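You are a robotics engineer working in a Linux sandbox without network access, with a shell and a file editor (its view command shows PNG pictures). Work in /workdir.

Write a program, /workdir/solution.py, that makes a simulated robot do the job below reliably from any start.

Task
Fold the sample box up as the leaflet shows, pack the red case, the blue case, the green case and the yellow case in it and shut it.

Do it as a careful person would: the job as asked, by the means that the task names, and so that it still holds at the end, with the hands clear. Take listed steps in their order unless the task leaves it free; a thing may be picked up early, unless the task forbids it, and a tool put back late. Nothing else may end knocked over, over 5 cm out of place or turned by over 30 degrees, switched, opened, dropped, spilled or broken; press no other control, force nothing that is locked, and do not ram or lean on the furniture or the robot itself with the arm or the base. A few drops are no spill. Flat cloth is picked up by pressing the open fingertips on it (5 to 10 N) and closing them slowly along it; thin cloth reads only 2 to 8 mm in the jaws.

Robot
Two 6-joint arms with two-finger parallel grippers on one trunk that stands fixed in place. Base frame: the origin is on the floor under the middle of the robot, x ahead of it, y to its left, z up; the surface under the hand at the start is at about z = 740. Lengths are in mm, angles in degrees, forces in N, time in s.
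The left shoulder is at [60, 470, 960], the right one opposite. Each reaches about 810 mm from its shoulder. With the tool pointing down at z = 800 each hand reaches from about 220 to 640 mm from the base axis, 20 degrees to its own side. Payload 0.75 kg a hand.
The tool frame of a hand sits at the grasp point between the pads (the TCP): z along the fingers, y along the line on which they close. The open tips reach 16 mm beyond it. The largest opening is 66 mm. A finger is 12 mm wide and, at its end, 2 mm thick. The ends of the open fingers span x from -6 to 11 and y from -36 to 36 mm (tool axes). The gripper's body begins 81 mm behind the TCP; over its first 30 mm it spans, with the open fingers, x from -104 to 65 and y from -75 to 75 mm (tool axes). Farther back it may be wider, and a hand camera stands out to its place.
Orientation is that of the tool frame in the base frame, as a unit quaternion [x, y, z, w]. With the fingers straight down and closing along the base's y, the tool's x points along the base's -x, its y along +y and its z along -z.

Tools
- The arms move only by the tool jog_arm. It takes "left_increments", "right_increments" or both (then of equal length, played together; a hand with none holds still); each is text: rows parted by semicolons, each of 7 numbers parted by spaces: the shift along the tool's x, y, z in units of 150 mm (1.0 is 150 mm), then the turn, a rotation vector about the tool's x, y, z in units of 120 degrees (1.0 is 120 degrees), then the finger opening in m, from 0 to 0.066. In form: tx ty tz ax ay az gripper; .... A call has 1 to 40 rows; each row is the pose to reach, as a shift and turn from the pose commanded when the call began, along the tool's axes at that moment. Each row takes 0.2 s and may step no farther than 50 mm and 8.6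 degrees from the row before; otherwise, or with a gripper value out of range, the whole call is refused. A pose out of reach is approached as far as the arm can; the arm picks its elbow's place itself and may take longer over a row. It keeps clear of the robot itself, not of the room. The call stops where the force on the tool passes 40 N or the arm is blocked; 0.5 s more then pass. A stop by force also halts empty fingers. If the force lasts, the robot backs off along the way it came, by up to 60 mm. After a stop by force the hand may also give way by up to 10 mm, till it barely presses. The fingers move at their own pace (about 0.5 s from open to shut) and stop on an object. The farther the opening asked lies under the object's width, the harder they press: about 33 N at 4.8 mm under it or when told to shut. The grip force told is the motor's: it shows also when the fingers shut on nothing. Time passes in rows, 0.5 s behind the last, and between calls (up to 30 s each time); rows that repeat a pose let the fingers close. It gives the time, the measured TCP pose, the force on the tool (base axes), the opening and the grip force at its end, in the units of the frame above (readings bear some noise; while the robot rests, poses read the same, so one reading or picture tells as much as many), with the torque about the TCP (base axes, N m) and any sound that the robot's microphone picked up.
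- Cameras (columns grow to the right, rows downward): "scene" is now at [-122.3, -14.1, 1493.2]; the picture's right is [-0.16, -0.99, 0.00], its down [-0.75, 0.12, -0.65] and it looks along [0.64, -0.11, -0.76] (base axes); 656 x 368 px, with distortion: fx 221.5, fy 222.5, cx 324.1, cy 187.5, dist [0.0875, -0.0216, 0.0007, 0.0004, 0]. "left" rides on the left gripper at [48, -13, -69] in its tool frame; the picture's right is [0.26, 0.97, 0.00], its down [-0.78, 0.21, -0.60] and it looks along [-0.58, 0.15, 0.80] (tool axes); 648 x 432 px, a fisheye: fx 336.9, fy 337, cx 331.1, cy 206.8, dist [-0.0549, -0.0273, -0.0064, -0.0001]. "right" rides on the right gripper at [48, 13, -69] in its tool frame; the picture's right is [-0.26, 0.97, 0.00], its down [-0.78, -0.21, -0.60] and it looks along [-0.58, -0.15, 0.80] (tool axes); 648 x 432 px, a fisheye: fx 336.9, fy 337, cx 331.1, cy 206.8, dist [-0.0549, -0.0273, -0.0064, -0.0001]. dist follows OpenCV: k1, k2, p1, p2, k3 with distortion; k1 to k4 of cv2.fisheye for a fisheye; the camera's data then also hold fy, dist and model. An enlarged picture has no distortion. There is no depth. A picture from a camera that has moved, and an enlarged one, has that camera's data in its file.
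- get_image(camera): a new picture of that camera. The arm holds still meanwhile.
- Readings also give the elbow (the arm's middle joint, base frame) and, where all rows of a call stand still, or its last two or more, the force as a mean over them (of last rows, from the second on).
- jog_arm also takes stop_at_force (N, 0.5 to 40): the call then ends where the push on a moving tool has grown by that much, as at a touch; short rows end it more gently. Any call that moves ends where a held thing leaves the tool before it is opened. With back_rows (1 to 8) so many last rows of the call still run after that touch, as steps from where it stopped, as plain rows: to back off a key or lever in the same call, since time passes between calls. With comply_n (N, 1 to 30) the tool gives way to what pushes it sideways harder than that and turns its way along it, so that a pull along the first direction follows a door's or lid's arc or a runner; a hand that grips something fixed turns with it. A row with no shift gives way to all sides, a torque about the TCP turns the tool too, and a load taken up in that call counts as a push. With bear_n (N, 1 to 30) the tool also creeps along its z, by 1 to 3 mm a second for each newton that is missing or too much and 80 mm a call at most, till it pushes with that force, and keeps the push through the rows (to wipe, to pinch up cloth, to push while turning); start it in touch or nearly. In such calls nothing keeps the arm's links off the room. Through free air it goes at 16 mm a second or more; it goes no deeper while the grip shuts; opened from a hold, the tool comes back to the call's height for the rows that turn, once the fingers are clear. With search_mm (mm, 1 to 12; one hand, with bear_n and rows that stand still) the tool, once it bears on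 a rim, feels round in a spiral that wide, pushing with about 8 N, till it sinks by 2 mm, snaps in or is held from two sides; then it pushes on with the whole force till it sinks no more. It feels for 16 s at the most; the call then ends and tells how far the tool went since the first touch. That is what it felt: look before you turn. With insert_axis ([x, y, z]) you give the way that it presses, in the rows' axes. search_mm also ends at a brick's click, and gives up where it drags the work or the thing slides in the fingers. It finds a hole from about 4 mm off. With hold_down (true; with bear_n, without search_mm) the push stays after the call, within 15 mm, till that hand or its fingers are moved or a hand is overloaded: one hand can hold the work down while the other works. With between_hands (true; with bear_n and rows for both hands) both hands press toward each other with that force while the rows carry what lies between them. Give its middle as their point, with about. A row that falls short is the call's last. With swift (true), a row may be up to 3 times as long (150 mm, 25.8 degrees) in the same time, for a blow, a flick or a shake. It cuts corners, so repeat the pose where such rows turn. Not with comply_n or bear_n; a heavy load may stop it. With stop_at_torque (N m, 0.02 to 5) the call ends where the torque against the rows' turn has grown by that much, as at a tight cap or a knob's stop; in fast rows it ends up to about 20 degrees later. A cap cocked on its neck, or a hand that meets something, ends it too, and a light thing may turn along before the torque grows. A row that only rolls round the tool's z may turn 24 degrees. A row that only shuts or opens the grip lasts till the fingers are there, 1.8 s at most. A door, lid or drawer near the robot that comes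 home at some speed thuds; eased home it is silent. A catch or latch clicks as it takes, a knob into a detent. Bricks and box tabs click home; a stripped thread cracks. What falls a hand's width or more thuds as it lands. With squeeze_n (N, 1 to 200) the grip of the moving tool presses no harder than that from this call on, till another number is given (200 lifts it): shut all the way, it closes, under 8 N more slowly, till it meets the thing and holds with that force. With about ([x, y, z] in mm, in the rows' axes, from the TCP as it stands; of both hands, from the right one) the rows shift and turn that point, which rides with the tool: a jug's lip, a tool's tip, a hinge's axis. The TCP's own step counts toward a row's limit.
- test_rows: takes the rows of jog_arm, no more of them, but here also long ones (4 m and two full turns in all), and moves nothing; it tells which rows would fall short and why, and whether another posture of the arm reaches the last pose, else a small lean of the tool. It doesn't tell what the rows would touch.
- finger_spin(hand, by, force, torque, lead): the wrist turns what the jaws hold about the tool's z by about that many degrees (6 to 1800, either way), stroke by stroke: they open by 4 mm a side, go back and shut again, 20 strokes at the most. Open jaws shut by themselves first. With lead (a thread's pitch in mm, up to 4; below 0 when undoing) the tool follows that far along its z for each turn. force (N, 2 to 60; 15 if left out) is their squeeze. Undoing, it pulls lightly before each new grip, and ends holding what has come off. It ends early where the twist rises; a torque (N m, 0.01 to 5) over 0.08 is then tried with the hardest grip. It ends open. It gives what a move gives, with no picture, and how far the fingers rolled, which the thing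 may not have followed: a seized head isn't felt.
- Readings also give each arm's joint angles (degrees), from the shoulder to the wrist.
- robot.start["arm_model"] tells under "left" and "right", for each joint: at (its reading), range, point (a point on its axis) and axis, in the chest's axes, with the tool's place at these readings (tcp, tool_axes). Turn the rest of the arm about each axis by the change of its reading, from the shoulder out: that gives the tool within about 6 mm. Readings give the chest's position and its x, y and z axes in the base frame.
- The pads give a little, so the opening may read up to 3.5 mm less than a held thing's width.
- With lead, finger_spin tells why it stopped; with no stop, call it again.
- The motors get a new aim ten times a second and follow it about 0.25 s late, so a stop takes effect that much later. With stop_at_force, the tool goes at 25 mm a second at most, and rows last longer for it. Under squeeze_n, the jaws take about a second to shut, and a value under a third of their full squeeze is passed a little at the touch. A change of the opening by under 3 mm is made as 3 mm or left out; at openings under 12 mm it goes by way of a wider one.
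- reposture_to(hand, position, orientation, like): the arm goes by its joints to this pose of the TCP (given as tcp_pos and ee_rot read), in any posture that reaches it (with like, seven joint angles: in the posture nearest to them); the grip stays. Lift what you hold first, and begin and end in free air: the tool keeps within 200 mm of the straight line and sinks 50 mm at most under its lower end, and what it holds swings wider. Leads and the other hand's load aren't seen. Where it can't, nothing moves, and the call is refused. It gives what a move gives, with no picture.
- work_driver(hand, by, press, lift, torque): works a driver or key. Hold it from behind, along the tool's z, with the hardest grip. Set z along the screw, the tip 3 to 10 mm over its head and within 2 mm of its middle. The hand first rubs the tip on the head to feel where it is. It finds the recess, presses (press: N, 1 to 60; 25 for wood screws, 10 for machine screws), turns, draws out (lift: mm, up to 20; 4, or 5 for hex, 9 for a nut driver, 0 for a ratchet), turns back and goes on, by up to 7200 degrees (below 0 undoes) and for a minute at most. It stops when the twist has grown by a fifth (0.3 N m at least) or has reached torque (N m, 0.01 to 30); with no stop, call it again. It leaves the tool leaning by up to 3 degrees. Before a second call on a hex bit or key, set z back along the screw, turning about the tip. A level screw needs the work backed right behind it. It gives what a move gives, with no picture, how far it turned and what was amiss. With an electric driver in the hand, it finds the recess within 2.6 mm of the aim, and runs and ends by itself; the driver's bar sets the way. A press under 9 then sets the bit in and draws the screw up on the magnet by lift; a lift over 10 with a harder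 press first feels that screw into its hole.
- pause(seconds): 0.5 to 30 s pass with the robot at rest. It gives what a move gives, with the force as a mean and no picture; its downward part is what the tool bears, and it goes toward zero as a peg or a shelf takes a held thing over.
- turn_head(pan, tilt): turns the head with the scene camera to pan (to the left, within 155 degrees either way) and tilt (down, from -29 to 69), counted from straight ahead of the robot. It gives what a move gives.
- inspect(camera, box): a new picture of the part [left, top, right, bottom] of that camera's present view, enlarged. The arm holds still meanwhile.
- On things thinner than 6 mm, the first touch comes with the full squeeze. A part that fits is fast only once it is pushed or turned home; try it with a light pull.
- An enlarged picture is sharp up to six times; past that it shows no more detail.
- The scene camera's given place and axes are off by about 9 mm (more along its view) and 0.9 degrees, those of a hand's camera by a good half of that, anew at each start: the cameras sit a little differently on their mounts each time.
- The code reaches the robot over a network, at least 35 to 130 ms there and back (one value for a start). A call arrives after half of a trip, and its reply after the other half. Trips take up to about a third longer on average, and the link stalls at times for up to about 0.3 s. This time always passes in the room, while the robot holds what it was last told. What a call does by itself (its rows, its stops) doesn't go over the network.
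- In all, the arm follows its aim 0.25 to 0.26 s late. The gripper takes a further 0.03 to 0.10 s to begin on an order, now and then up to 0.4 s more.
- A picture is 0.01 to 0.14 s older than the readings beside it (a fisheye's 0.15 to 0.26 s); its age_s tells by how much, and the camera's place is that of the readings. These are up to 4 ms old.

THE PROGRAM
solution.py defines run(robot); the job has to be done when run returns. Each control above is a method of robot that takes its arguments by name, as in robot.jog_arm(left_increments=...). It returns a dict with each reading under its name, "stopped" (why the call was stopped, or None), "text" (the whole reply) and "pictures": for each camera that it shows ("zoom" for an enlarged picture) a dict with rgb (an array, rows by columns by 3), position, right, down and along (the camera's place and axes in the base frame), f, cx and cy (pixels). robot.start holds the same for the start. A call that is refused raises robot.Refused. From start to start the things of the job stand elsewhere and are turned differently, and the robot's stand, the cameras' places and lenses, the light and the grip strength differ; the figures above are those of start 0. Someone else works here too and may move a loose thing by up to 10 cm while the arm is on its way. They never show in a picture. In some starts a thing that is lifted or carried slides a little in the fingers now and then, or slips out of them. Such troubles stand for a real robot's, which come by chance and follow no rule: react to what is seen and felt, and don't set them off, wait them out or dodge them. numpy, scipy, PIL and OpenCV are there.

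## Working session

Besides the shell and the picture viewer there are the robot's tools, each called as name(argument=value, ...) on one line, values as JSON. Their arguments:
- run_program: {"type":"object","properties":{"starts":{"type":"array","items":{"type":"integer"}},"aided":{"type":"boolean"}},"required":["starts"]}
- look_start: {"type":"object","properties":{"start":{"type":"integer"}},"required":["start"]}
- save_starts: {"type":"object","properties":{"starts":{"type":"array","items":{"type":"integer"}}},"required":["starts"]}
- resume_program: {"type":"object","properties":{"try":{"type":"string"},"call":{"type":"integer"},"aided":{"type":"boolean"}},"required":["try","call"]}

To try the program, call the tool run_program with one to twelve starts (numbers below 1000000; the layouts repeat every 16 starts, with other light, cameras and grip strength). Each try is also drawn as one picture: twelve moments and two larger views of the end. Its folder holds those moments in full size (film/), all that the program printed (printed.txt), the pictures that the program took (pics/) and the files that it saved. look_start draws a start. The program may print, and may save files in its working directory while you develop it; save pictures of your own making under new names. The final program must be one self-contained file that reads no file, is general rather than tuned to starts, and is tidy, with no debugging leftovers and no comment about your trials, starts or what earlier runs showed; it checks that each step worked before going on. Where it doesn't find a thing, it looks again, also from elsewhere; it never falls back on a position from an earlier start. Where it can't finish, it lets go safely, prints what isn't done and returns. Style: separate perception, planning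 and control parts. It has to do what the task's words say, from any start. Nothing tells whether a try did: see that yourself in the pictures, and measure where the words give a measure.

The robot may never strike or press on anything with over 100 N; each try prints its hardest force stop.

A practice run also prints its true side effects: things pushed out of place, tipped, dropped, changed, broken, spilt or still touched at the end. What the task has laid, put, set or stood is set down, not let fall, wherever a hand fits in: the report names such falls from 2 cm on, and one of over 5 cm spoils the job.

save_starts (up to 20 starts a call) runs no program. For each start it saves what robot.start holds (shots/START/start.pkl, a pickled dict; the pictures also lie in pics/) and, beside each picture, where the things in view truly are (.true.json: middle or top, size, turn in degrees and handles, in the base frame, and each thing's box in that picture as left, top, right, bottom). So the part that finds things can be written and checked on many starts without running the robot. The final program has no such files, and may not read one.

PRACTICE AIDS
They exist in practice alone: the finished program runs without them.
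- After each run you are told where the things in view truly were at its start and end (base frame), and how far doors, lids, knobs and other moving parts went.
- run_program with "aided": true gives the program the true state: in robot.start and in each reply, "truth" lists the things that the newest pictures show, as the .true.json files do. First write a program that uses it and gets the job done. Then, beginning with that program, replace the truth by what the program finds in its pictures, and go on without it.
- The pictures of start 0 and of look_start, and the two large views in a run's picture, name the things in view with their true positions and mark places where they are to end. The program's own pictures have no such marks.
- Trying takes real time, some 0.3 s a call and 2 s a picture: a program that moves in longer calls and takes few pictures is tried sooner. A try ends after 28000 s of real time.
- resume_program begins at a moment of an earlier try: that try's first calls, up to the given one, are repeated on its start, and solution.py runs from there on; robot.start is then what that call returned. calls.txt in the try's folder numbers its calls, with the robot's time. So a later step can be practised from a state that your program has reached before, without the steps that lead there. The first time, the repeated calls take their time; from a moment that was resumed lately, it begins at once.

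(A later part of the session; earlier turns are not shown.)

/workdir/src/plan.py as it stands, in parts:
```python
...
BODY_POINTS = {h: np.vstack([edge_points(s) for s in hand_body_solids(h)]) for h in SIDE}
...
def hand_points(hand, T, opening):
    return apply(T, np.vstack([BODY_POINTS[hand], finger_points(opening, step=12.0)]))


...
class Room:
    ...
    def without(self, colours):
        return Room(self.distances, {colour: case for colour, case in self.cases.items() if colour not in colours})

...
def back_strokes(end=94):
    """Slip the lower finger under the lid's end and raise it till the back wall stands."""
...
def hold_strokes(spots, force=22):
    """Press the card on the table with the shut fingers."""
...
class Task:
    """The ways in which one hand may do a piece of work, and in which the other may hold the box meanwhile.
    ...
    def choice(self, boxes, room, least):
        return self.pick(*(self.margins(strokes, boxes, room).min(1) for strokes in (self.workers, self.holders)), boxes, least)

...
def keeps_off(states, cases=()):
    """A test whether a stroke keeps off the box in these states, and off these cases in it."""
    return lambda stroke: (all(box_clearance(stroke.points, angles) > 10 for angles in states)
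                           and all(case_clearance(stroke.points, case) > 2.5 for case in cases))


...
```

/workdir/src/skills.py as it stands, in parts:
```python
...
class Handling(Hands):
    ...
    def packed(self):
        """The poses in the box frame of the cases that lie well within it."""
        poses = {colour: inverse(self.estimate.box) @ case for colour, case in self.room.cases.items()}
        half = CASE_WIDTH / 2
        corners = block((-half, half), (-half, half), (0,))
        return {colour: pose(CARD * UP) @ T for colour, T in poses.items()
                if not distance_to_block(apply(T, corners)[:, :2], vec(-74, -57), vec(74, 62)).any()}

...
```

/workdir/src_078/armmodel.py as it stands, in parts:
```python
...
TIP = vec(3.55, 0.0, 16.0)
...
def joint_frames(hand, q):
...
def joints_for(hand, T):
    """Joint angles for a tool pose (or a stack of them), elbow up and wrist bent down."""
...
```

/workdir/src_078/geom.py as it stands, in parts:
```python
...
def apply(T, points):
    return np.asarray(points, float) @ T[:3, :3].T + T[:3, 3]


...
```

```bash
cd /workdir; sed -n '/== front t/,$p' runs/086_start5/out.txt | cut -c1-150 | grep -v "^   l \|leave" | head -32; sed -n '/== lid t/,$p' runs/086_start6/out.txt | cut -c1-180 | head -16; grep -A3 "roll tip" runs/086_start[036]/out.txt | cut -c1-150
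```

```text
== front t 598.4
   r press tip [24.  -3.2 -3.9] off [ 3.7 -3.2 -3.9] F [ 0.1  3.  20.3] w 53.1 0.5  
   r tilt tip [17.6 -3.9 12.6] off [ 4.  -3.9 -3.2] F [ 5.  -7.1 24.6] w 50.4 6.2  
sync [348. -64.  11.] tilt 0 top:8
   r stand tip [-2.2 -3.  53.7] off [-2.5 -3.  -1.7] F [ 0.7 -2.3  0.5] w 36.0 0.0  
   r crease tip [ -3.1 -10.6  23.7] off [  3.8 -10.6 -13.4] F [ 0.2 -1.2  0.4] w 21.0 0.0  
   r back tip [42.1  0.9 54.6] off [ 0.2  0.9 -0.7] F [-0.5  1.9 -0.7] w 40.2 0.0  
sync [348. -62.  11.] tilt 0 top:9 side+:83
   r stand tip [-0.5 -1.  54.8] off [-0.8 -1.  -0.7] F [ 2.9 -1.3  1.5] w 36.3 0.1  
   r crease tip [-7.8 -3.1 36.2] off [-0.9 -3.1 -0.9] F [ 2.6 -0.9 14.9] w 24.0 8.2  
   r back tip [42.3 -0.3 54.9] off [ 0.3 -0.3 -0.3] F [-1.4  1.6 -1.4] w 39.6 0.1  
sync [346. -60.  11.] tilt 0 front:47 top:52 inner:6 be+:88 side-:81
   r stand tip [-11.4  -0.4  44.1] off [-0.2 -0.4 -1.7] F [ 2.6 -2.9  2.1] w 48.3 1.5  
   ( stopped in row 30 (right hand): the held thing left the tool; the commanded pose is now the measured one )
   r roll tip [-12.7   1.1  15.9] off [-2.5  1.1  2.1] F [ 4.2 -3.   8.6] w 27.0 2.9  
   r swing tip [-6.4  1.  16.9] off [-4.1  1.   2.6] F [-2.5  2.6  0.8] w 11.7 23.0  
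   r pinch tip [-4.8  1.3 17.2] off [-0.6  1.3  1.2] F [-2.1  4.4 -0.6] w 8.1 33.2  
   r click tip [-4.9  1.4 16.7] off [-0.7  1.4  6.7] F [ 1.5 -2.5 30.1] w 8.1 33.1  
sync [345. -59.  11.] tilt 0 front:90 top:70 inner:107 side+:92 fe+:90 side-:88 fe-:90
   r press tip [ -2.1 -75.4  46. ] off [-2.1 -3.3 -1.9] F [-2.  -0.8 24.8] w 20.1 0.1  
sync [345. -59.  11.] tilt 0 front:90 top:70 inner:106
   r press tip [ -1.6 -74.3  46.2] off [-1.6 -2.2 -1.7] F [-1.1 -1.  26.5] w 19.8 0.0  
sync [345. -59.  11.] tilt 0 front:90 top:70 inner:106
   r press tip [ -2.1 -75.2  46. ] off [-2.1 -3.1 -1.9] F [-1.7 -0.6 26.6] w 19.8 0.1  
sync [345. -59.  11.] tilt 0 front:90 top:71 inner:106
   r press tip [ -1.3 -74.5  45.9] off [-1.3 -2.4 -2. ] F [-0.3 -0.3 24.1] w 20.1 0.1  
sync [345. -59.  11.] tilt 0 front:90 top:71 inner:105
   r press tip [ -0.5 -76.4  45.8] off [-0.5 -4.3 -2.1] F [-1.3 -1.2 26.9] w 19.8 0.0  
sync [345. -59.  11.] tilt 0 front:89 top:71 inner:105
   r press tip [ -2.8 -72.7  46.2] off [-2.8 -0.6 -1.7] F [ 1.6 -0.2 25. ] w 19.8 0.0  
sync [345. -59.  11.] tilt 0 front:89 top:71 inner:105
Traceback (most recent call last):
== lid t 1164.8
   r press tip [ -4.  -12.8   2.2] off [-4.  -2.8 -0.6] F [-4.6 -4.9 21.1] w 0.0 25.5  
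   l pinch tip [ 5.9 -0.1 18.5] off [-1.8 -0.1  0.1] F [3.  1.8 4.1] w 1.8 33.0  
   l lift tip [-7.3 -0.2 74.6] off [-1.4 -0.2  0.3] F [-1.4 -2.5 -1.2] w 1.8 33.2  
   l leave tip [ -1.7  -1.2 108.3] off [ 0.6 -1.2 -0.8] F [-0.2  0.5 -1.3] w 29.8 0.1  
   r leave tip [  0.6 -10.1  18.2] off [ 0.6 -0.1  0.4] F [-0.   0.3 -1.4] w 0.0 25.8  
sync [415. -51.  10.] tilt 0 back:6 flap:66
   r press tip [ -2.8 -13.2   2.1] off [-2.8 -3.2 -0.7] F [-2.5 -3.3 22.2] w 0.0 25.8  
   STOP stopped in row 11 (left hand): the force on the tool passed its limit at 40 N (the readings are from after the stop); the commanded pose is now the measured one
sync [414. -55.  10.] tilt 0 back:6 flap:66
   r press tip [ -4.  -12.8   2.1] off [-4.  -2.8 -0.7] F [-3.2 -2.3 21.2] w 0.0 25.0  
   STOP stopped in row 10 (left hand): the force on the tool passed its limit at 40 N (the readings are from after the stop); the commanded pose is now the measured one
sync [414. -58.  10.] tilt 0 back:6 flap:66
   r press tip [ -3.9 -11.9   2. ] off [-3.9 -1.9 -0.8] F [-2.6 -3.8 24.2] w 0.0 26.0  
   STOP stopped in row 10 (left hand): the force on the tool passed its limit at 40 N (the readings are from after the stop); the commanded pose is now the measured one
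sync [415. -62.  11.] tilt 0 back:6 flap:66
runs/086_start0/out.txt:   r roll tip [-11.6  -2.2  16.8] off [-1.4 -2.2  3.1] F [ 3.8 -4.   7.5] w 26.4 3.4  
runs/086_start0/out.txt-   r swing tip [-3.3 -1.  17.3] off [-1.1 -1.   3.1] F [-1.  -0.   0.6] w 8.4 24.7  
runs/086_start0/out.txt-   r pinch tip [-3.7 -1.2 17.4] off [ 0.5 -1.2  1.4] F [-1.3  1.7 -0.7] w 8.4 24.0  
runs/086_start0/out.txt-   r click tip [-3.1 -0.6 16.2] off [ 1.1 -0.6  6.2] F [ 2.2 -3.2 29.2] w 8.4 24.7  
--
runs/086_start3/out.txt:   r roll tip [-12.8  -0.7  16.3] off [-2.7 -0.7  2.5] F [ 4.7 -1.2  7.4] w 27.5 3.7  
runs/086_start3/out.txt-   r swing tip [-5.9 -0.5 16. ] off [-3.6 -0.5  1.7] F [-3.5 -0.3 -0.8] w 12.6 22.1  
runs/086_start3/out.txt-   r pinch tip [-4.3 -0.3 15.9] off [-0.1 -0.3 -0.1] F [-1.2  2.1 -1.5] w 8.8 11.7  
runs/086_start3/out.txt-   r click tip [-3.8  0.1 13.9] off [0.4 0.1 3.9] F [ 1.5 -2.4 33.2] w 8.5 26.9 click, click 
--
runs/086_start6/out.txt:   r roll tip [-13.5  -0.3  17.3] off [-3.3 -0.3  3.6] F [ 2.  -2.1  6.6] w 27.3 2.4  
runs/086_start6/out.txt-   r swing tip [-4.8  0.3 17.9] off [-2.6  0.3  3.6] F [-2.7  1.8  1.4] w 8.7 20.4  
runs/086_start6/out.txt-   r pinch tip [-5.   0.4 18. ] off [-0.8  0.4  2. ] F [-1.6  1.8  0.7] w 8.3 32.8  
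runs/086_start6/out.txt-   r click tip [-5.1  0.4 17.1] off [-0.9  0.4  7.1] F [ 1.4 -1.6 29.2] w 8.3 32.8  
```

```bash
cd /workdir; python3 - <<'E'
import sys,pickle; sys.path.insert(0,'/workdir/src')
from skills import *
np.set_printoptions(precision=1,suppress=True,linewidth=150)
c,n=pickle.load(open('/workdir/runs/086_start6/cp_end.pkl','rb'))
angles=c.estimate.angles
clear = keeps_off([{**angles, "back": back} for back in (60, 96)], c.packed().values())
scoop = Task(back_strokes(), list(hold_strokes([(0, -30), (0, -10)])), clear)
box=c.estimate.box
w,h=scoop.choice(box[None],c.room.without(c.packed()),4)
print(w.hand,w.cost,h.cost,c.estimate.x[c.estimate.BOX])
for way in w.runs['fold'][:4]:
    P=hand_points(w.hand,box@way.tool,66); k=P[:,2].argmin(); B=apply(box@way.tool,BODY_POINTS[w.hand])
    print(apply(box@way.tool,TIP),P[k],B[B[:,2].argmin()],joints_for(w.hand,box@way.tool), [f[2,3].round() for f in joint_frames(w.hand,joints_for(w.hand,box@way.tool))])
print(c.room.cases.keys())
E
grep -n "" runs/086_start6/calls.txt | sed -n 640,662p | cut -c1-200; cat src/armmodel.py | sed -n 1,93p
```

```text
left 0.0 8.0 [411.6 -71.6   9. ]
[371.4 182.8 768.2] [373.1 205.5 741.8] [387.5 309.3 773.1] [ -23.1   30.9  127.8 -102.7   41.7   62.5] [np.float64(960.0), np.float64(960.0), np.float64(1186.0), np.float64(1000.0), np.float64(907.0), np.float64(839.0), np.float64(778.0)]
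[376.4 151.2 768.2] [378.1 173.9 741.8] [392.5 277.7 773.1] [ -27.8   32.4  123.8 -104.6   39.4   59.3] [np.float64(960.0), np.float64(960.0), np.float64(1181.0), np.float64(998.0), np.float64(907.0), np.float64(839.0), np.float64(778.0)]
[376.8 148.6 788.8] [378.5 171.3 762.4] [392.9 275.1 793.7] [ -28.1   28.7  124.  -100.8   38.5   54.1] [np.float64(960.0), np.float64(960.0), np.float64(1194.0), np.float64(1016.0), np.float64(928.0), np.float64(860.0), np.float64(799.0)]
[377.6 143.5 816.6] [379.3 166.2 790.1] [393.7 270.1 821.5] [-28.8  24.1 123.7 -95.2  37.4  46.2] [np.float64(960.0), np.float64(960.0), np.float64(1209.0), np.float64(1040.0), np.float64(955.0), np.float64(888.0), np.float64(827.0)]
dict_keys(['red', 'blue', 'green', 'yellow'])
640:640 1191.2 s jog_arm
641:641 1194.6 s jog_arm
642:642 1196.0 s jog_arm
643:643 1203.6 s jog_arm
644:644 1203.7 s inspect
645:645 1203.8 s inspect
646:646 1203.9 s inspect
647:647 1203.9 s inspect
648:648 1204.1 s inspect
649:649 1212.2 s jog_arm
650:650 1212.2 s inspect
651:651 1212.4 s get_image
652:652 1213.2 s jog_arm
653:653 1214.0 s jog_arm
654:654 1214.8 s jog_arm
655:655 1216.1 s jog_arm
656:656 1220.5 s jog_arm
657:657 1220.5 s inspect
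658:658 1220.7 s get_image
659:659 1221.5 s jog_arm
660:660 1224.2 s jog_arm
661:661 1225.0 s reposture_to
662:662 1225.8 s reposture_to
from geom import *

# ======================================================================================
# Model of the arms
# ======================================================================================

SIDE = {"left": 1, "right": -1}
UPPER_ARM, FOREARM, WRIST_TO_TCP = np.hypot(60.0, 300.0), 300.0, 199.8
WRIST_TO_TOOL = np.array([[0.0, 0, 1], [0, 1, 0], [-1, 0, 0]])
JOINT_AXIS = (2, 1, 1, 0, 1, 0)
JOINT_LOW = vec(-170, -100, 12, -150, 8, -170)
JOINT_HIGH = vec(170, 67, 170, 150, 122, 170)
LINK_MASSES = ((1, (20, 0, 210), 0.79), (2, (110, 0, 0), 0.32), (3, (50, 0, 0), 0.41),
               (4, (45, 0, 0), 0.12), (5, (5, 0, 0), 0.62))
JOINT_GIVE = vec(0.55, 0.175, 0.22, 0.5, 0.5, 2.0)       # degrees per N m

# The fingertip is a chisel: its edge runs along the tool's x, its middle is at TIP.
TIP = vec(3.55, 0.0, 16.0)
TIP_HALF_WIDTH = 5.15
WIDE_OPEN = 66.0


def shoulder(hand):
    return vec(60.0, 470.0 * SIDE[hand], 960.0)


def joint_frames(hand, q):
    frames = [pose(shoulder(hand), rz(q[0]))]
    for shift, R in (((0, 0, 0), ry(q[1])), ((60, 0, 300), ry(q[2] - 90)), ((200, 0, 0), rx(q[3])),
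                     ((100, 0, 0), ry(q[4])), ((105, 0, 0), rx(q[5])),
                     ((WRIST_TO_TCP - 105, 0, 0), WRIST_TO_TOOL)):
        frames.append(frames[-1] @ pose(shift, R))
    return frames


def tool_at(hand, q):
    return joint_frames(hand, q)[-1]


def joints_for(hand, T):
    """Joint angles for a tool pose (or a stack of them), elbow up and wrist bent down."""
    x, y, z = T[..., :3, 0], T[..., :3, 1], T[..., :3, 2]
    w = T[..., :3, 3] - WRIST_TO_TCP * z - shoulder(hand)
    d = np.linalg.norm(w, axis=-1)
    a, b = UPPER_ARM, FOREARM
    at_shoulder = np.arccos(np.clip((a * a + d * d - b * b) / (2 * a * d), -1, 1))
    at_wrist = np.arccos(np.clip((b * b + d * d - a * a) / (2 * b * d), -1, 1))
    rise, q1 = np.arcsin(w[..., 2] / d), np.arctan2(w[..., 1], w[..., 0])
    q2, pitch = np.arctan2(60.0, -300.0) - np.pi / 2 - rise - at_shoulder, at_wrist - rise
    c1, s1, cp, sp = np.cos(q1), np.sin(q1), np.cos(pitch), np.sin(pitch)

    def along_forearm(v):
        return (c1 * v[..., 0] + s1 * v[..., 1]) * cp - sp * v[..., 2]

    side, up = c1 * z[..., 1] - s1 * z[..., 0], (c1 * z[..., 0] + s1 * z[..., 1]) * sp + cp * z[..., 2]
    return np.degrees(np.stack([q1, q2, pitch + np.pi / 2 - q2, np.arctan2(side, -up),
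                                np.arccos(np.clip(along_forearm(z), -1, 1)),
                                np.arctan2(along_forearm(y), -along_forearm(x))], -1))


def joint_margin(hand, T):
    """Degrees left to the nearest joint limit; negative where the pose is out of reach."""
    q = joints_for(hand, T)
    return np.minimum(q - JOINT_LOW, JOINT_HIGH - q).min(-1)


def joint_torques(frames, point, force, upto=5):
    """Torques (N m) that a force at a point has about the joints up to the given one."""
    torques = np.zeros(6)
    for j in range(upto + 1):
        r, a = point - frames[j][:3, 3], frames[j][:3, JOINT_AXIS[j]]
        torques[j] = (a[0] * (r[1] * force[2] - r[2] * force[1]) + a[1] * (r[2] * force[0] - r[0] * force[2])
                      + a[2] * (r[0] * force[1] - r[1] * force[0])) / 1000
    return torques


def sag_and_friction(frames):
    """By how many degrees each joint hangs off its command, and the half width of its dead band."""
    g = sum(joint_torques(frames, apply(frames[k], at), (0, 0, -9.81 * m), k) for k, at, m in LINK_MASSES)
    sag = vec(0, 0.15, 0, 0, 0, 0) + vec(0, 0.135, 0.175, 0.5, 0.55, 0) * g
    band = vec(0.25, 0.15, 0.35, 0.18, 0.15, 0.3) + vec(0, 0.085, 0.025, 0, 0, 0) * np.abs(g)
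    return sag, band


def true_tool(hand, read, errors):
    """Where the tool is, from its reading and the arm's errors (6 joint offsets, a shift of the base)."""
    q = joints_for(hand, read)
    return pose(errors[6:9]) @ tool_at(hand, q + errors[:6]) @ inverse(tool_at(hand, q)) @ read


def joints_to_read(hand, T, errors):
    """The joint readings at which the tool truly is at T."""
    return joints_for(hand, pose(-errors[6:9]) @ T) - errors[:6]
```

View /workdir/runs/086_start6/film.png

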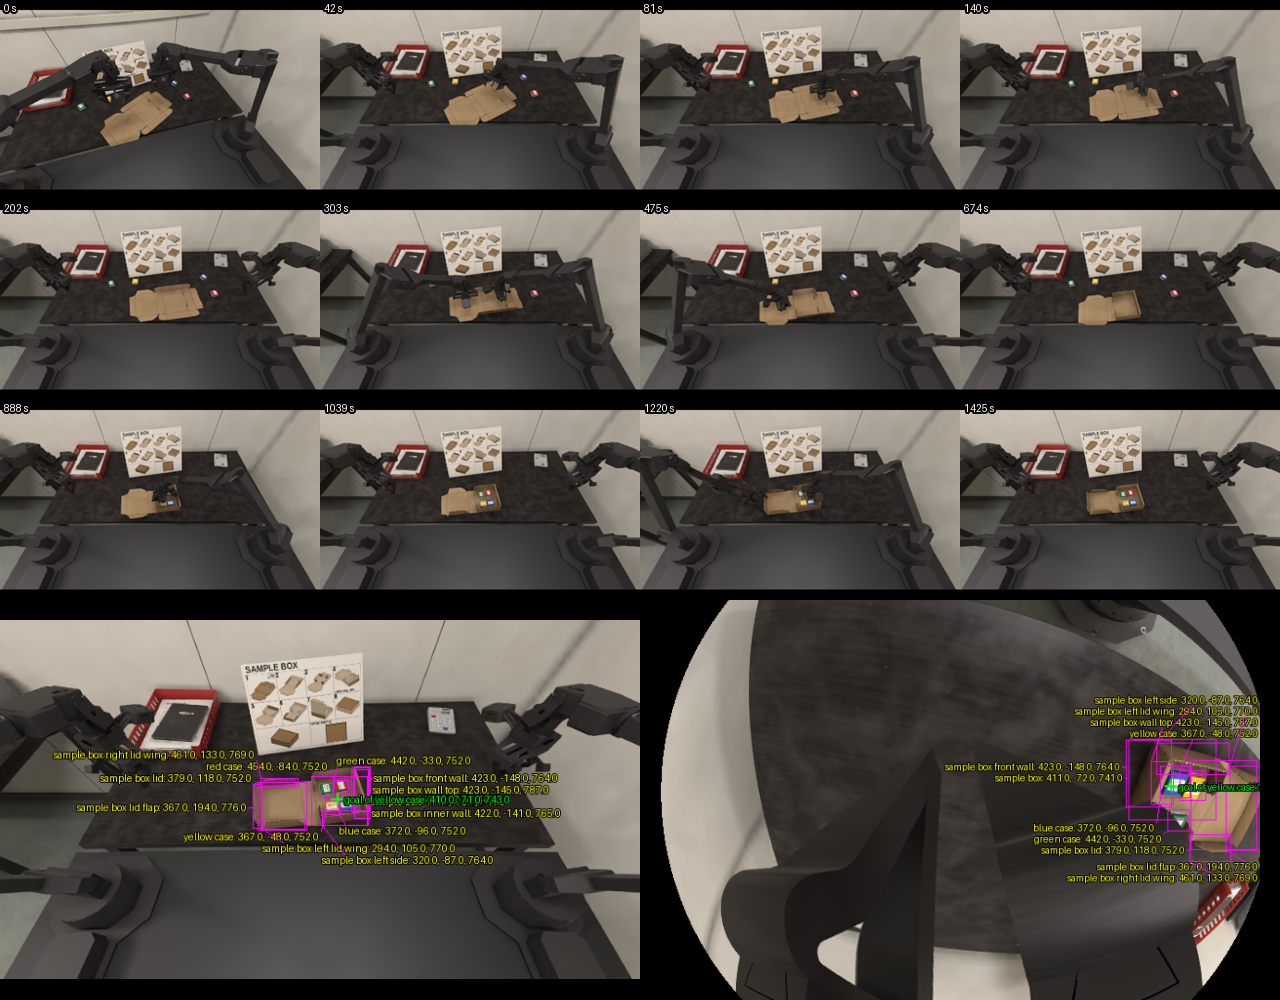

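```bash
cd /workdir; cat src/vision.py
```

```text
from boxmodel import *

# ======================================================================================
# Perception
# ======================================================================================

PLATE_X, PLATE_Z = 174.0, 834.0         # front edge of the plate that the arms stand on


def camera_pose(picture):
    U, _, V = np.linalg.svd(np.stack([picture["right"], picture["down"], picture["along"]], 1))
    return pose(picture["position"], U @ V)


def tool_reading(reply, hand):
    return pose(reply[hand + "_tcp_pos"], Rotation.from_quat(reply[hand + "_ee_rot"]).as_matrix())


def project(picture, points):
    """Pixels of points that are given in the camera's frame."""
    x, y, z = points[..., 0], points[..., 1], points[..., 2]
    k = picture.get("dist")
    if picture.get("model") == "fisheye":
        r = np.hypot(x, y) + 1e-9
        angle = np.arctan2(r, z)
        t = np.minimum(angle, 1.3) ** 2
        scale = angle * (1 + t * (k[0] + t * (k[1] + t * (k[2] + t * k[3])))) / r
        a, b = x * scale, y * scale
    else:
        a, b = x / np.maximum(z, 1.0), y / np.maximum(z, 1.0)
        if picture.get("model") == "radial":
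            t = np.minimum(a * a + b * b, 3.2)
            g = 1 + t * (k[0] + t * (k[1] + t * k[4]))
            a, b = (a * g + 2 * k[2] * a * b + k[3] * (t + 2 * a * a),
                    b * g + k[2] * (t + 2 * b * b) + 2 * k[3] * a * b)
    return np.stack([a * picture["f"] + picture["cx"], b * picture.get("fy", picture["f"]) + picture["cy"]], -1)


def sample(image, pixels, order=1):
    return map_coordinates(image, [pixels[..., 1], pixels[..., 0]], order=order)


def brownness(rgb):
    f = cv2.GaussianBlur(rgb.astype("f4"), (0, 0), 0.7)
    return f[..., 0] - f[..., 2]


def block(x, y, z):
    return np.array([(a, b, c) for a in x for b in y for c in z], float)


FINGER_SECTIONS = ((16, (-1.6, 8.7), (0, 1.5)), (-10, (-10.5, 14.2), (2.3, 12)), (-36, (-19, 19.5), (4.6, 23)),
                   (-44, (-23, 25), (5.3, 25)), (-54, (-26, 29), (6, 26.5)), (-81, (-20, 22), (6.5, 27)))


def finger_solids(opening):
    """Convex pieces of both fingers, as corner points in the tool frame."""
    solids = []
    for s in (1, -1):
        rings = [block(x, s * (opening / 2 + vec(*y)), (z,)) for z, x, y in FINGER_SECTIONS]
        solids += [np.vstack(pair) for pair in zip(rings, rings[1:])]
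    return solids


def hand_body_solids(hand):
    return [block((-32, 36), (-75, 75), (-81, -114)), block((40, 70), (-SIDE[hand] * 3, -SIDE[hand] * 30), (-68, -100)),
            block((-104, -30), (-26, 26), (-88, -150)), block((-32, 32), (-32, 32), (-114, -225))]


def arm_solids(hand, tool, opening):
    """Convex pieces of a whole arm in the base frame."""
    frames = joint_frames(hand, joints_for(hand, tool))
    solids = [apply(tool, solid) for solid in finger_solids(opening) + hand_body_solids(hand)]
    solids.append(apply(frames[2], block((-40, 330), (-48, 48), (-36, 36))))
    solids.append(apply(frames[1], block((-36, 85), (-55, 55), (-40, 335))))
    return solids


def blot_out(mask, picture, solid):
    """Clear the pixels that a convex solid (camera frame) covers."""
    i, j = np.triu_indices(len(solid), 1)
    f = np.linspace(0, 1, 7)[:, None, None]
    points = (solid[i] * (1 - f) + solid[j] * f).reshape(-1, 3)
    points = points[points[:, 2] > 4]
    if len(points) > 2:
        pixels = np.clip(project(picture, points), -4000, 4000).astype(np.int32)
        cv2.fillConvexPoly(mask, cv2.convexHull(pixels), 0)


def clear_view(picture, camera, solids, margin):
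    """1 where the picture shows the room and not the robot."""
    height, width = picture["rgb"].shape[:2]
    mask = np.ones((height, width), np.uint8)
    if picture.get("model") == "fisheye":
        rows, columns = np.mgrid[:height, :width]
        mask[np.hypot(columns - picture["cx"], rows - picture["cy"]) > 0.93 * picture["f"]] = 0
    plate = [block((-200, PLATE_X), (y, y + 150), (PLATE_Z - 62, PLATE_Z)) for y in range(-600, 600, 150)]
    for solid in solids + plate:
        solid = apply(inverse(camera), solid)
        if np.linalg.norm(solid, axis=1).max() > 55:          # not the camera's own housing
            blot_out(mask, picture, solid)
    return cv2.erode(mask, np.ones((2 * margin + 1,) * 2, np.uint8), borderValue=0)


def falling_edges(image, clear, pixels, normals, reach, level):
    """Offsets along the normals to where the image falls most sharply nearby, and where that was found."""
    steps = np.arange(-reach - 2, reach + 2.1, 0.5)
    line = pixels[:, None] + normals[:, None] * steps[None, :, None]
    values, seen = sample(image, line), sample(clear, line, 0) > 0
    fall = (values[:, :-4] - values[:, 4:]) * (seen[:, :-4] & seen[:, 4:])
    a, b, c = fall[:, :-2], fall[:, 1:-1], fall[:, 2:]
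    peak = (b >= a) & (b > c) & (b > level / 2) & seen[:, :-6] & seen[:, 6:]
    score = peak * np.minimum(b, level) * np.exp(-0.5 * (steps[3:-3] / reach) ** 2)
    i, j = np.arange(len(pixels)), score.argmax(1)
    a, b, c = a[i, j], b[i, j], c[i, j]
    return steps[3:-3][j] + 0.5 * np.clip(0.5 * (a - c) / (a - 2 * b + c - 1e-9), -1, 1), score.max(1) > 0


def finger_outline(opening):
    """Points on the edges of the fingers that a hand's own camera sees against the room, and their directions."""
    points, along = [], []
    for s in (1, -1):
        y = s * opening / 2
        edges = [((8.7, y + s * 0.46, 16), (0.208, s * 0.414, -1), s, np.linspace(2, 30, 15))]
        if opening > 15:
            edges += [((8.7, y, 16), (-1, 0, 0), -s, np.linspace(2.5, 8, 5)),
                      ((-1.6, y, 16), (-0.331, s * 0.088, -1), -s, np.linspace(3, 30, 12))]
        for start, direction, sense, lengths in edges:
            points += [vec(*start) + vec(*direction) * d for d in lengths]
            along += [vec(*direction) * sense] * len(lengths)
    return np.array(points), np.array(along)


def first_hits(poses, eye, rays):
    """For rays from the eye (box frame): how many ray lengths away the nearest panel is, and its number."""
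    nearest, which = np.full(len(rays), np.inf), np.full(len(rays), -1)
    for number, (name, (_, _, _, outline)) in enumerate(PANELS.items()):
        T = inverse(poses[name])
        o, d = apply(T, eye), rays @ T[:3, :3].T
        for z in (0.0, CARD):
            t = (z - o[2]) / np.where(np.abs(d[:, 2]) < 1e-9, 1e-9, d[:, 2])
            at = o[:2] + t[:, None] * d[:, :2]
            hit = (t > 0) & (t < nearest) & inside_polygon(outline, at)
            if name == "floor":
                hit &= ~((np.abs(np.abs(at[:, 0]) - 51) < 18) & (np.abs(at[:, 1] + 69.75) < 2.25))
            nearest[hit], which[hit] = t[hit], number
    return nearest, which


class Estimate:
    """What is known of the arms' and cameras' errors and of the box, as a mean and a covariance."""

    ARM = {"left": slice(0, 9), "right": slice(15, 24)}
    MOUNT = {"left": slice(9, 15), "right": slice(24, 30), "scene": slice(30, 36)}
    PLAY = slice(36, 42)        # the error of the hand in the picture at hand that the model leaves
    BOX = slice(42, 45)
    ANGLES = slice(45, 45 + len(HINGES))

    def __init__(self, start):
        arm = [1, 1.2, 1.5, 2.5, 2, 2, 4, 4, 4, 4, 4, 4, 0.4, 0.4, 0.4]
        spread = vec(*arm, *arm, 7, 7, 9, 0.7, 0.7, 0.7, *[1] * 6, 1, 1, 1, *[0.05] * len(HINGES))
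        self.x, self.cov = np.zeros(len(spread)), np.diag(spread ** 2)
        self.mount = {h: inverse(tool_reading(start, h)) @ camera_pose(start["pictures"][h]) for h in SIDE}

    @property
    def box(self):
        return on_table(*self.x[self.BOX])

    @property
    def angles(self):
        return dict(zip(HINGES, self.x[self.ANGLES]))

    def tool(self, hand, read):
        return true_tool(hand, read, self.x[self.ARM[hand]])

    def joints(self, hand, tool):
        return joints_to_read(hand, tool, self.x[self.ARM[hand]])

    def reset(self, part, mean, spread):
        self.x[part] = mean
        self.cov[part, :] = self.cov[:, part] = 0
        self.cov[part, part] = np.diag(np.asarray(spread, float) ** 2)

    def box_may_have_moved(self, mm, degrees):
        self.cov[self.BOX, self.BOX] += np.diag(vec(mm, mm, degrees) ** 2)

    def expect(self, hinge, angle, spread):
        i = self.ANGLES.start + HINGES.index(hinge)
        self.reset(slice(i, i + 1), angle, [spread])

    def camera(self, name, picture, x=None):
        """The true pose of the camera that took a picture."""
        x = self.x if x is None else x
        if name == "scene":
            return camera_pose(picture) @ nudge(x[self.MOUNT[name]])
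        tool = true_tool(name, camera_pose(picture) @ inverse(self.mount[name]), x[self.ARM[name]])
        return tool @ nudge(x[self.PLAY]) @ self.camera_in_tool(name, x)

    def camera_in_tool(self, hand, x):
        return nudge(x[self.MOUNT[hand]]) @ self.mount[hand]

    def refine(self, measure, free, reaches):
        """Fit the state to edges. measure(x, reach) searches for them and gives a function of the state
        for their misses in pixels, and their weights. Returns the last misses."""
        prior, information = self.x.copy(), np.linalg.inv(self.cov)
        x, gained, misses = self.x.copy(), 0, np.zeros(0)
        for reach in reaches:
            miss, weight = measure(x, reach)
            if len(weight) < 8:
                return np.zeros(0)
            misses = miss(x)
            J = np.zeros((len(misses), len(x)))
            for i in free:
                step = np.zeros(len(x))
                step[i] = 0.01
                J[:, i] = (miss(x + step) - misses) / 0.01
            scale, dx = max(reach / 5, 0.6), np.zeros(len(x))
            for widen in (3, 2, 1.4, 1, 1):
                w = weight / scale ** 2 / (1 + ((misses + J @ dx) / (scale * widen)) ** 2) ** 2
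                gained = J.T @ (J * w[:, None])
                dx = -np.linalg.solve(information + gained, J.T @ (w * misses) + information @ (x - prior))
            x, misses = x + dx, misses + J @ dx
        self.x, self.cov = x, np.linalg.inv(information + gained)
        return misses

    def see_fingers(self, hand, picture, opening):
        """Find the camera's place on the hand from its fingertips, seen against the card."""
        image = brownness(picture["rgb"])
        clear = np.ones(image.shape, np.uint8)
        points, along = finger_outline(opening)

        def pixels(x, at):
            return project(picture, apply(inverse(self.camera_in_tool(hand, x)), at))

        def measure(x, reach):
            p = pixels(x, points)
            n = unit(pixels(x, points + 0.3 * along) - p)[:, ::-1] * (-1, 1)
            offset, found = falling_edges(image, clear, p, n, reach, np.percentile(image, 85) / 2.5)
            target, n, at = (p + n * offset[:, None])[found], n[found], points[found]
            return lambda y: ((pixels(y, at) - target) * n).sum(1), np.full(len(at), 0.3)

        part = self.MOUNT[hand]
        return self.refine(measure, range(part.start, part.stop), (40, 30, 20, 12, 6, 3, 3))

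    def see_box(self, name, picture, solids, reaches):
        """Update from the outline of the box in a picture; solids are the robot's parts that may hide it."""
        self.reset(self.PLAY, 0, (0.7, 0.7, 0.5, 0.15, 0.15, 0.15))
        image = brownness(picture["rgb"])
        clear = clear_view(picture, self.camera(name, picture), solids, 4 + reaches[0] // 4)
        level = max(np.percentile(image[clear > 0], 95) / 2.5, 10) if clear.any() else 10
        folded = {}

        def view(x):
            key = x[self.ANGLES].tobytes()
            if key not in folded:
                folded[key] = panel_poses(dict(zip(HINGES, x[self.ANGLES])))
            return inverse(self.camera(name, picture, x)) @ on_table(*x[self.BOX]), folded[key]

        def measure(x, reach):
            to_camera, poses = view(x)
            eye = inverse(to_camera)[:3, 3]
            faces = np.array([CARD * (apply(inverse(poses[p]), eye)[2] > CARD / 2) for p in PANELS])
            keep = ~RIM_IS_CREASE
            panel = RIM_PANEL[keep]
            flat = np.c_[RIM_AT[keep], faces[panel]]
            out = np.c_[RIM_NORMAL[keep], np.zeros(len(flat))]
            at, beside, ahead = (fold_points(poses, panel, flat + d) for d in (0, out, np.cross(UP, out)))
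            inner = fold_points(poses, panel, flat - 0.3 * out)
            outer = fold_points(poses, panel, flat + 1.5 * out)
            behind, what = first_hits(poses, eye, outer - eye)
            shown = (first_hits(poses, eye, inner - eye)[0] > 0.999) & ((what < 0) | (what == panel))
            p, p_out, p_ahead = (project(picture, apply(to_camera, a)) for a in (at, beside, ahead))
            n = unit(p_ahead - p)[:, ::-1] * (1, -1)
            across = ((p_out - p) * n).sum(1)
            n *= np.sign(across)[:, None]
            shown &= (apply(to_camera, at)[:, 2] > 20) & (np.abs(across) > 0.2) & (sample(clear, p, 0) > 0)
            panel, flat, p, n, edge = panel[shown], flat[shown], p[shown], n[shown], RIM_EDGE[keep][shown]
            self.expected = len(p)
            if not len(p):
                return None, ()
            offset, found = falling_edges(image, clear, p, n, reach, level)
            panel, flat, target, n, edge = (a[found] for a in (panel, flat, p + n * offset[:, None], n, edge))
            self.matched = (p, target)

            def miss(y):
                T, P = view(y)
                return ((project(picture, apply(T, fold_points(P, panel, flat))) - target) * n).sum(1)
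            return miss, 1 / np.maximum(np.bincount(edge)[edge] / 1.5, 3) if len(edge) else ()

        parts = [self.MOUNT[name], self.BOX] + ([self.ARM[name], self.PLAY] if name in SIDE else [])
        free = [i for part in parts for i in range(part.start, part.stop)]
        free += [i for i in range(self.ANGLES.start, self.ANGLES.stop) if self.cov[i, i] > 0.01]
        misses = self.refine(measure, free, reaches)
        return np.sum(np.abs(misses) < 1.2), self.expected


def table_view(picture, camera, xs, ys, z):
    """The pixels at which the picture shows a grid of points at one height."""
    X, Y = np.meshgrid(xs, ys, indexing="ij")
    return project(picture, apply(inverse(camera), np.stack([X, Y, np.full_like(X, z)], -1))).astype("f4")


def find_blank(picture, camera, solids):
    """The place and turn of the flat blank in a picture of the table, and how well it matches (0 to 1)."""
    cell, half = 4.0, 85
    xs, ys = np.arange(-240, 1100, cell), np.arange(-760, 760, cell)
    pixels = table_view(picture, camera, xs, ys, TABLE_Z + CARD)
    rgb = cv2.remap(picture["rgb"], pixels, None, cv2.INTER_LINEAR).astype("f4")
    seen = cv2.remap(clear_view(picture, camera, solids, 2), pixels, None, cv2.INTER_NEAREST) > 0
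    r, g, b = rgb[..., 0], rgb[..., 1], rgb[..., 2]
    card = (r > 55) & (r - b > 0.24 * r) & (g > 0.62 * r) & (g < 0.92 * r) & (b > 0.3 * r)
    evidence = (np.where(card, 1, -1) * seen).astype("f4")
    best = (-np.inf,)
    for yaw in np.arange(-180, 180, 3.0):
        shape = np.zeros((2 * half + 1,) * 2, np.uint8)
        for _, _, _, outline in PANELS.values():
            corners = outline @ rz(yaw)[:2, :2].T / cell + half
            cv2.fillPoly(shape, [np.round(corners[:, ::-1] * 16).astype(np.int32)], 1, shift=4)
        template = 2 * shape.astype("f4") - cv2.dilate(shape, np.ones((9, 9), np.uint8))
        scores = cv2.matchTemplate(evidence, template, cv2.TM_CCORR)
        i, j = np.unravel_index(scores.argmax(), scores.shape)
        if scores[i, j] > best[0]:
            best = (scores[i, j], xs[i + half], ys[j + half], yaw, scores[i, j] / np.abs(template).sum())
    return vec(*best[1:4]), best[4]


CARD_COLOUR = vec(200, 166, 120)
COLOURED_DEPTH = 7.0        # a case's coloured lid reaches this far down
CASE_HUES = {                # hues, and the least saturation at each
    "red": ((-16, 14), (0.36, 0.42)), "blue": ((195, 240), (0.3, 0.3)), "green": ((105, 165), (0.26, 0.26)),
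    "yellow": ((37, 52, 68), (0.65, 0.26, 0.26))}
MAP_CELL = 4.0
MAP_X, MAP_Y = np.arange(160, 900, MAP_CELL), np.arange(-660, 660, MAP_CELL)


def colour_gains(picture, camera, box):
    """The factors for a camera's channels that give the flat blank its standard hue."""
    points = [(u, v, CARD) for u in range(-80, 81, 8) for v in range(-60, 250, 8)]
    pixels = project(picture, apply(inverse(camera) @ box, points))
    rgb = np.stack([sample(picture["rgb"][..., k], pixels, 0) for k in range(3)], 1).astype(float)
    rgb = rgb[(rgb[:, 0] - rgb[:, 2] > 0.2 * rgb[:, 0]) & (rgb[:, 0] > 0.7 * np.percentile(rgb[:, 0], 90))]
    gains = CARD_COLOUR / np.median(rgb, 0)
    return gains / gains.mean()


def colour_mask(rgb, colour):
    hue, saturation, value = cv2.split(cv2.cvtColor(cv2.GaussianBlur(rgb.astype("f4"), (0, 0), 0.8), cv2.COLOR_RGB2HSV))
    return (saturation > np.interp(wrap(hue - 120) + 120, *CASE_HUES[colour], left=1, right=1)) & (value > 55)


def find_case(picture, camera, gains, colour, clear, near=None):
    """The pose of a case (its origin under its middle) that best explains a patch of its colour, or None."""
    mask = (colour_mask(picture["rgb"] * gains, colour) & (clear > 0)).astype("f4")
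    xs, ys = (MAP_X, MAP_Y) if near is None else (np.arange(-140, 140, 2.0) + at for at in near[:2])
    cell = xs[1] - xs[0]
    pixels = table_view(picture, camera, xs, ys, TABLE_Z + CASE_HEIGHT - 2)
    top = cv2.remap(mask, pixels, None, cv2.INTER_LINEAR)
    inner, outer = (cv2.boxFilter(top, -1, (int(mm / cell) | 1,) * 2) * mm ** 2 for mm in (50, 100))
    scores = (inner - 2 * (outer - inner)) / CASE_WIDTH ** 2
    i, j = np.unravel_index(scores.argmax(), scores.shape)
    if scores[i, j] < 0.2:
        return None
    xs, ys = (np.arange(-44, 44, 0.5) + at for at in (xs[i], ys[j]))
    top = cv2.remap(mask, table_view(picture, camera, xs, ys, TABLE_Z + CASE_HEIGHT), None, cv2.INTER_LINEAR)
    count, labels, stats, _ = cv2.connectedComponentsWithStats((top > 0.5).astype(np.uint8))
    patches = [k for k in range(1, count) if stats[k, 4] > 0.15 * stats[1:, 4].max()]
    rows, columns = np.nonzero(np.isin(labels, patches))
    hull = cv2.convexHull(np.c_[xs[rows], ys[columns]].astype("f4"))[:, 0]
    skirt = COLOURED_DEPTH * (camera[:2, 3] - hull.mean(0)) / (camera[2, 3] - TABLE_Z - CASE_HEIGHT)
    best = None
    for yaw in np.arange(0, 90, 1.0):
        axes = rz(yaw)[:2, :2]
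        low, high = (hull @ axes).min(0) - np.minimum(skirt @ axes, 0), (hull @ axes).max(0) - np.maximum(skirt @ axes, 0)
        if best is None or np.sum(high - low) < best[0].sum():
            best = (high - low, axes @ (low + high) / 2, yaw)
    size, middle, yaw = best
    return on_table(*middle, yaw) if np.abs(size - CASE_WIDTH).max() < 11 else None


def find_obstacles(picture, camera, clear, known):
    """For each cell of the map, the distance to the nearest thing that stands on the table, apart from
    the known ones, which are given as convex solids."""
    clear = clear.copy()
    for solid in known:
        blot_out(clear, picture, apply(inverse(camera), solid))
    clear = cv2.erode(clear, np.ones((7, 7), np.uint8))
    pixels = table_view(picture, camera, MAP_X, MAP_Y, TABLE_Z)
    light = cv2.remap(picture["rgb"].max(2) * clear, pixels, None, cv2.INTER_NEAREST)
    things = (light > 1.9 * np.percentile(light[light > 0], 35)).astype(np.uint8)
    things = cv2.morphologyEx(things, cv2.MORPH_OPEN, np.ones((3, 3), np.uint8))
    things = cv2.morphologyEx(things, cv2.MORPH_CLOSE, np.ones((9, 9), np.uint8))
    return MAP_CELL * (cv2.distanceTransform(1 - things, cv2.DIST_L2, 5) - cv2.distanceTransform(things, cv2.DIST_L2, 5))
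```

```bash
cd /workdir; for s in 5 0; do sed -n '1,/CHECKPOINT survey/p' runs/086_start$s/out.txt | cut -c1-170; done; for s in 0 3 5 6; do echo start $s; for h in l r; do grep "^   $h press" runs/086_start$s/out.txt | awk -F'off' '{print $2}' | sed 's/\[/ /;s/\]/ /g;s/F \[/ /' | awk '$6>15 && $3<2.2 {printf "%s ", $3}'; echo; done; done
```

```text
blank [ 364. -144.   30.] 0.78 [326, 53]
fingers 63 0.14
left 1 158 175 [-0.   0.1 -0.   0.   0.   0. ] [ 349.4 -152.4   31.2]
left 2 166 209 [ 0.3  0.3 -0.3 -0.   0.  -0.2] [ 348.  -153.1   31.3]
left 3 66 73 [-0.1  0.3 -0.  -0.  -0.  -0. ] [ 345.8 -153.5   31.7]
left 4 149 168 [ 0.3 -0.   0.1 -0.   0.1 -0. ] [ 345.8 -153.    31.7]
fingers 57 0.19
right 1 200 204 [ 0. -0.  0. -0. -0. -0.] [ 344.4 -152.7   31.6]
right 2 173 197 [-0.   0.1  0.   0.   0.  -0.1] [ 343.9 -152.9   31.5]
right 3 122 143 [-0.1  0.3  0.2 -0.1 -0.1  0. ] [ 347.3 -152.4   31.9]
right 4 155 168 [-0.1 -0.1  0.4  0.1 -0.   0. ] [ 348.4 -151.9   32. ]
CHECKPOINT survey call 29
blank [332. -12.  24.] 0.63 [260, 23]
fingers 60 0.1
left 1 148 173 [ 0. -0.  0. -0. -0. -0.] [299.   20.3  31.3]
left 2 136 181 [-0.4  0.1  0.   0.  -0.  -0. ] [299.6  20.7  31.2]
left 3 91 96 [-0.4  0.2  0.  -0.  -0.  -0. ] [297.1  19.8  31.6]
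left 4 156 197 [-0.3 -0.  -0.2  0.   0.  -0.1] [296.8  19.9  31.6]
fingers 56 0.14
right 1 117 127 [-0.  0.  0.  0.  0.  0.] [300.3  20.8  32. ]
right 2 162 211 [-0.1 -0.   0.1 -0.  -0.1  0.1] [302.5  21.6  32.2]
right 3 135 158 [-0.3  0.3  0.4  0.   0.  -0. ] [303.   22.4  32.3]
right 4 103 116 [ 0.   0.2  0.1 -0.   0.  -0. ] [302.9  22.3  32.3]
CHECKPOINT survey call 29
start 0
-2. -1.7 -1.8 -1.5 -1.5 -1.2 -1. -2.4 -2. -1.4 
-0.5 -0.6 -0.1 -0.2 -0.5 -0.2 -0.3 -0.8 -1. -0.6 -0.8 -0.7 -0.8 -1.3 -0.7 -0.2 -0.2 0.9 
start 3
-0.5 -0.7 -0.9 -0.8 -0.4 1.7 -0.5 -0.6 -1.6 -1.3 
-1.1 -0.8 -1.2 -1.4 -1.6 -1.1 -0.3 -0.9 -1. -1.5 -1.8 -1.6 -1.6 -1.8 -1.4 -1.3 0.2 
start 5
-0.3 -0.6 -1.2 -0.8 -0.7 -0.7 
-4.4 -3.3 -3.9 -3.9 -3.9 -1.9 -1.7 -1.9 -2. -2.1 -1.7 
start 6
1.3 0.5 0.9 0.8 1.6 1.5 1.3 1.4 1.2 1.5 1.3 1.4 1.8 
-1.2 -1. -1. -0.5 -1.3 -0.9 0.1 0.2 -0.1 -0.6 -0.7 -0.7 -0.8 -0.6 -0.7 -0.9 
```

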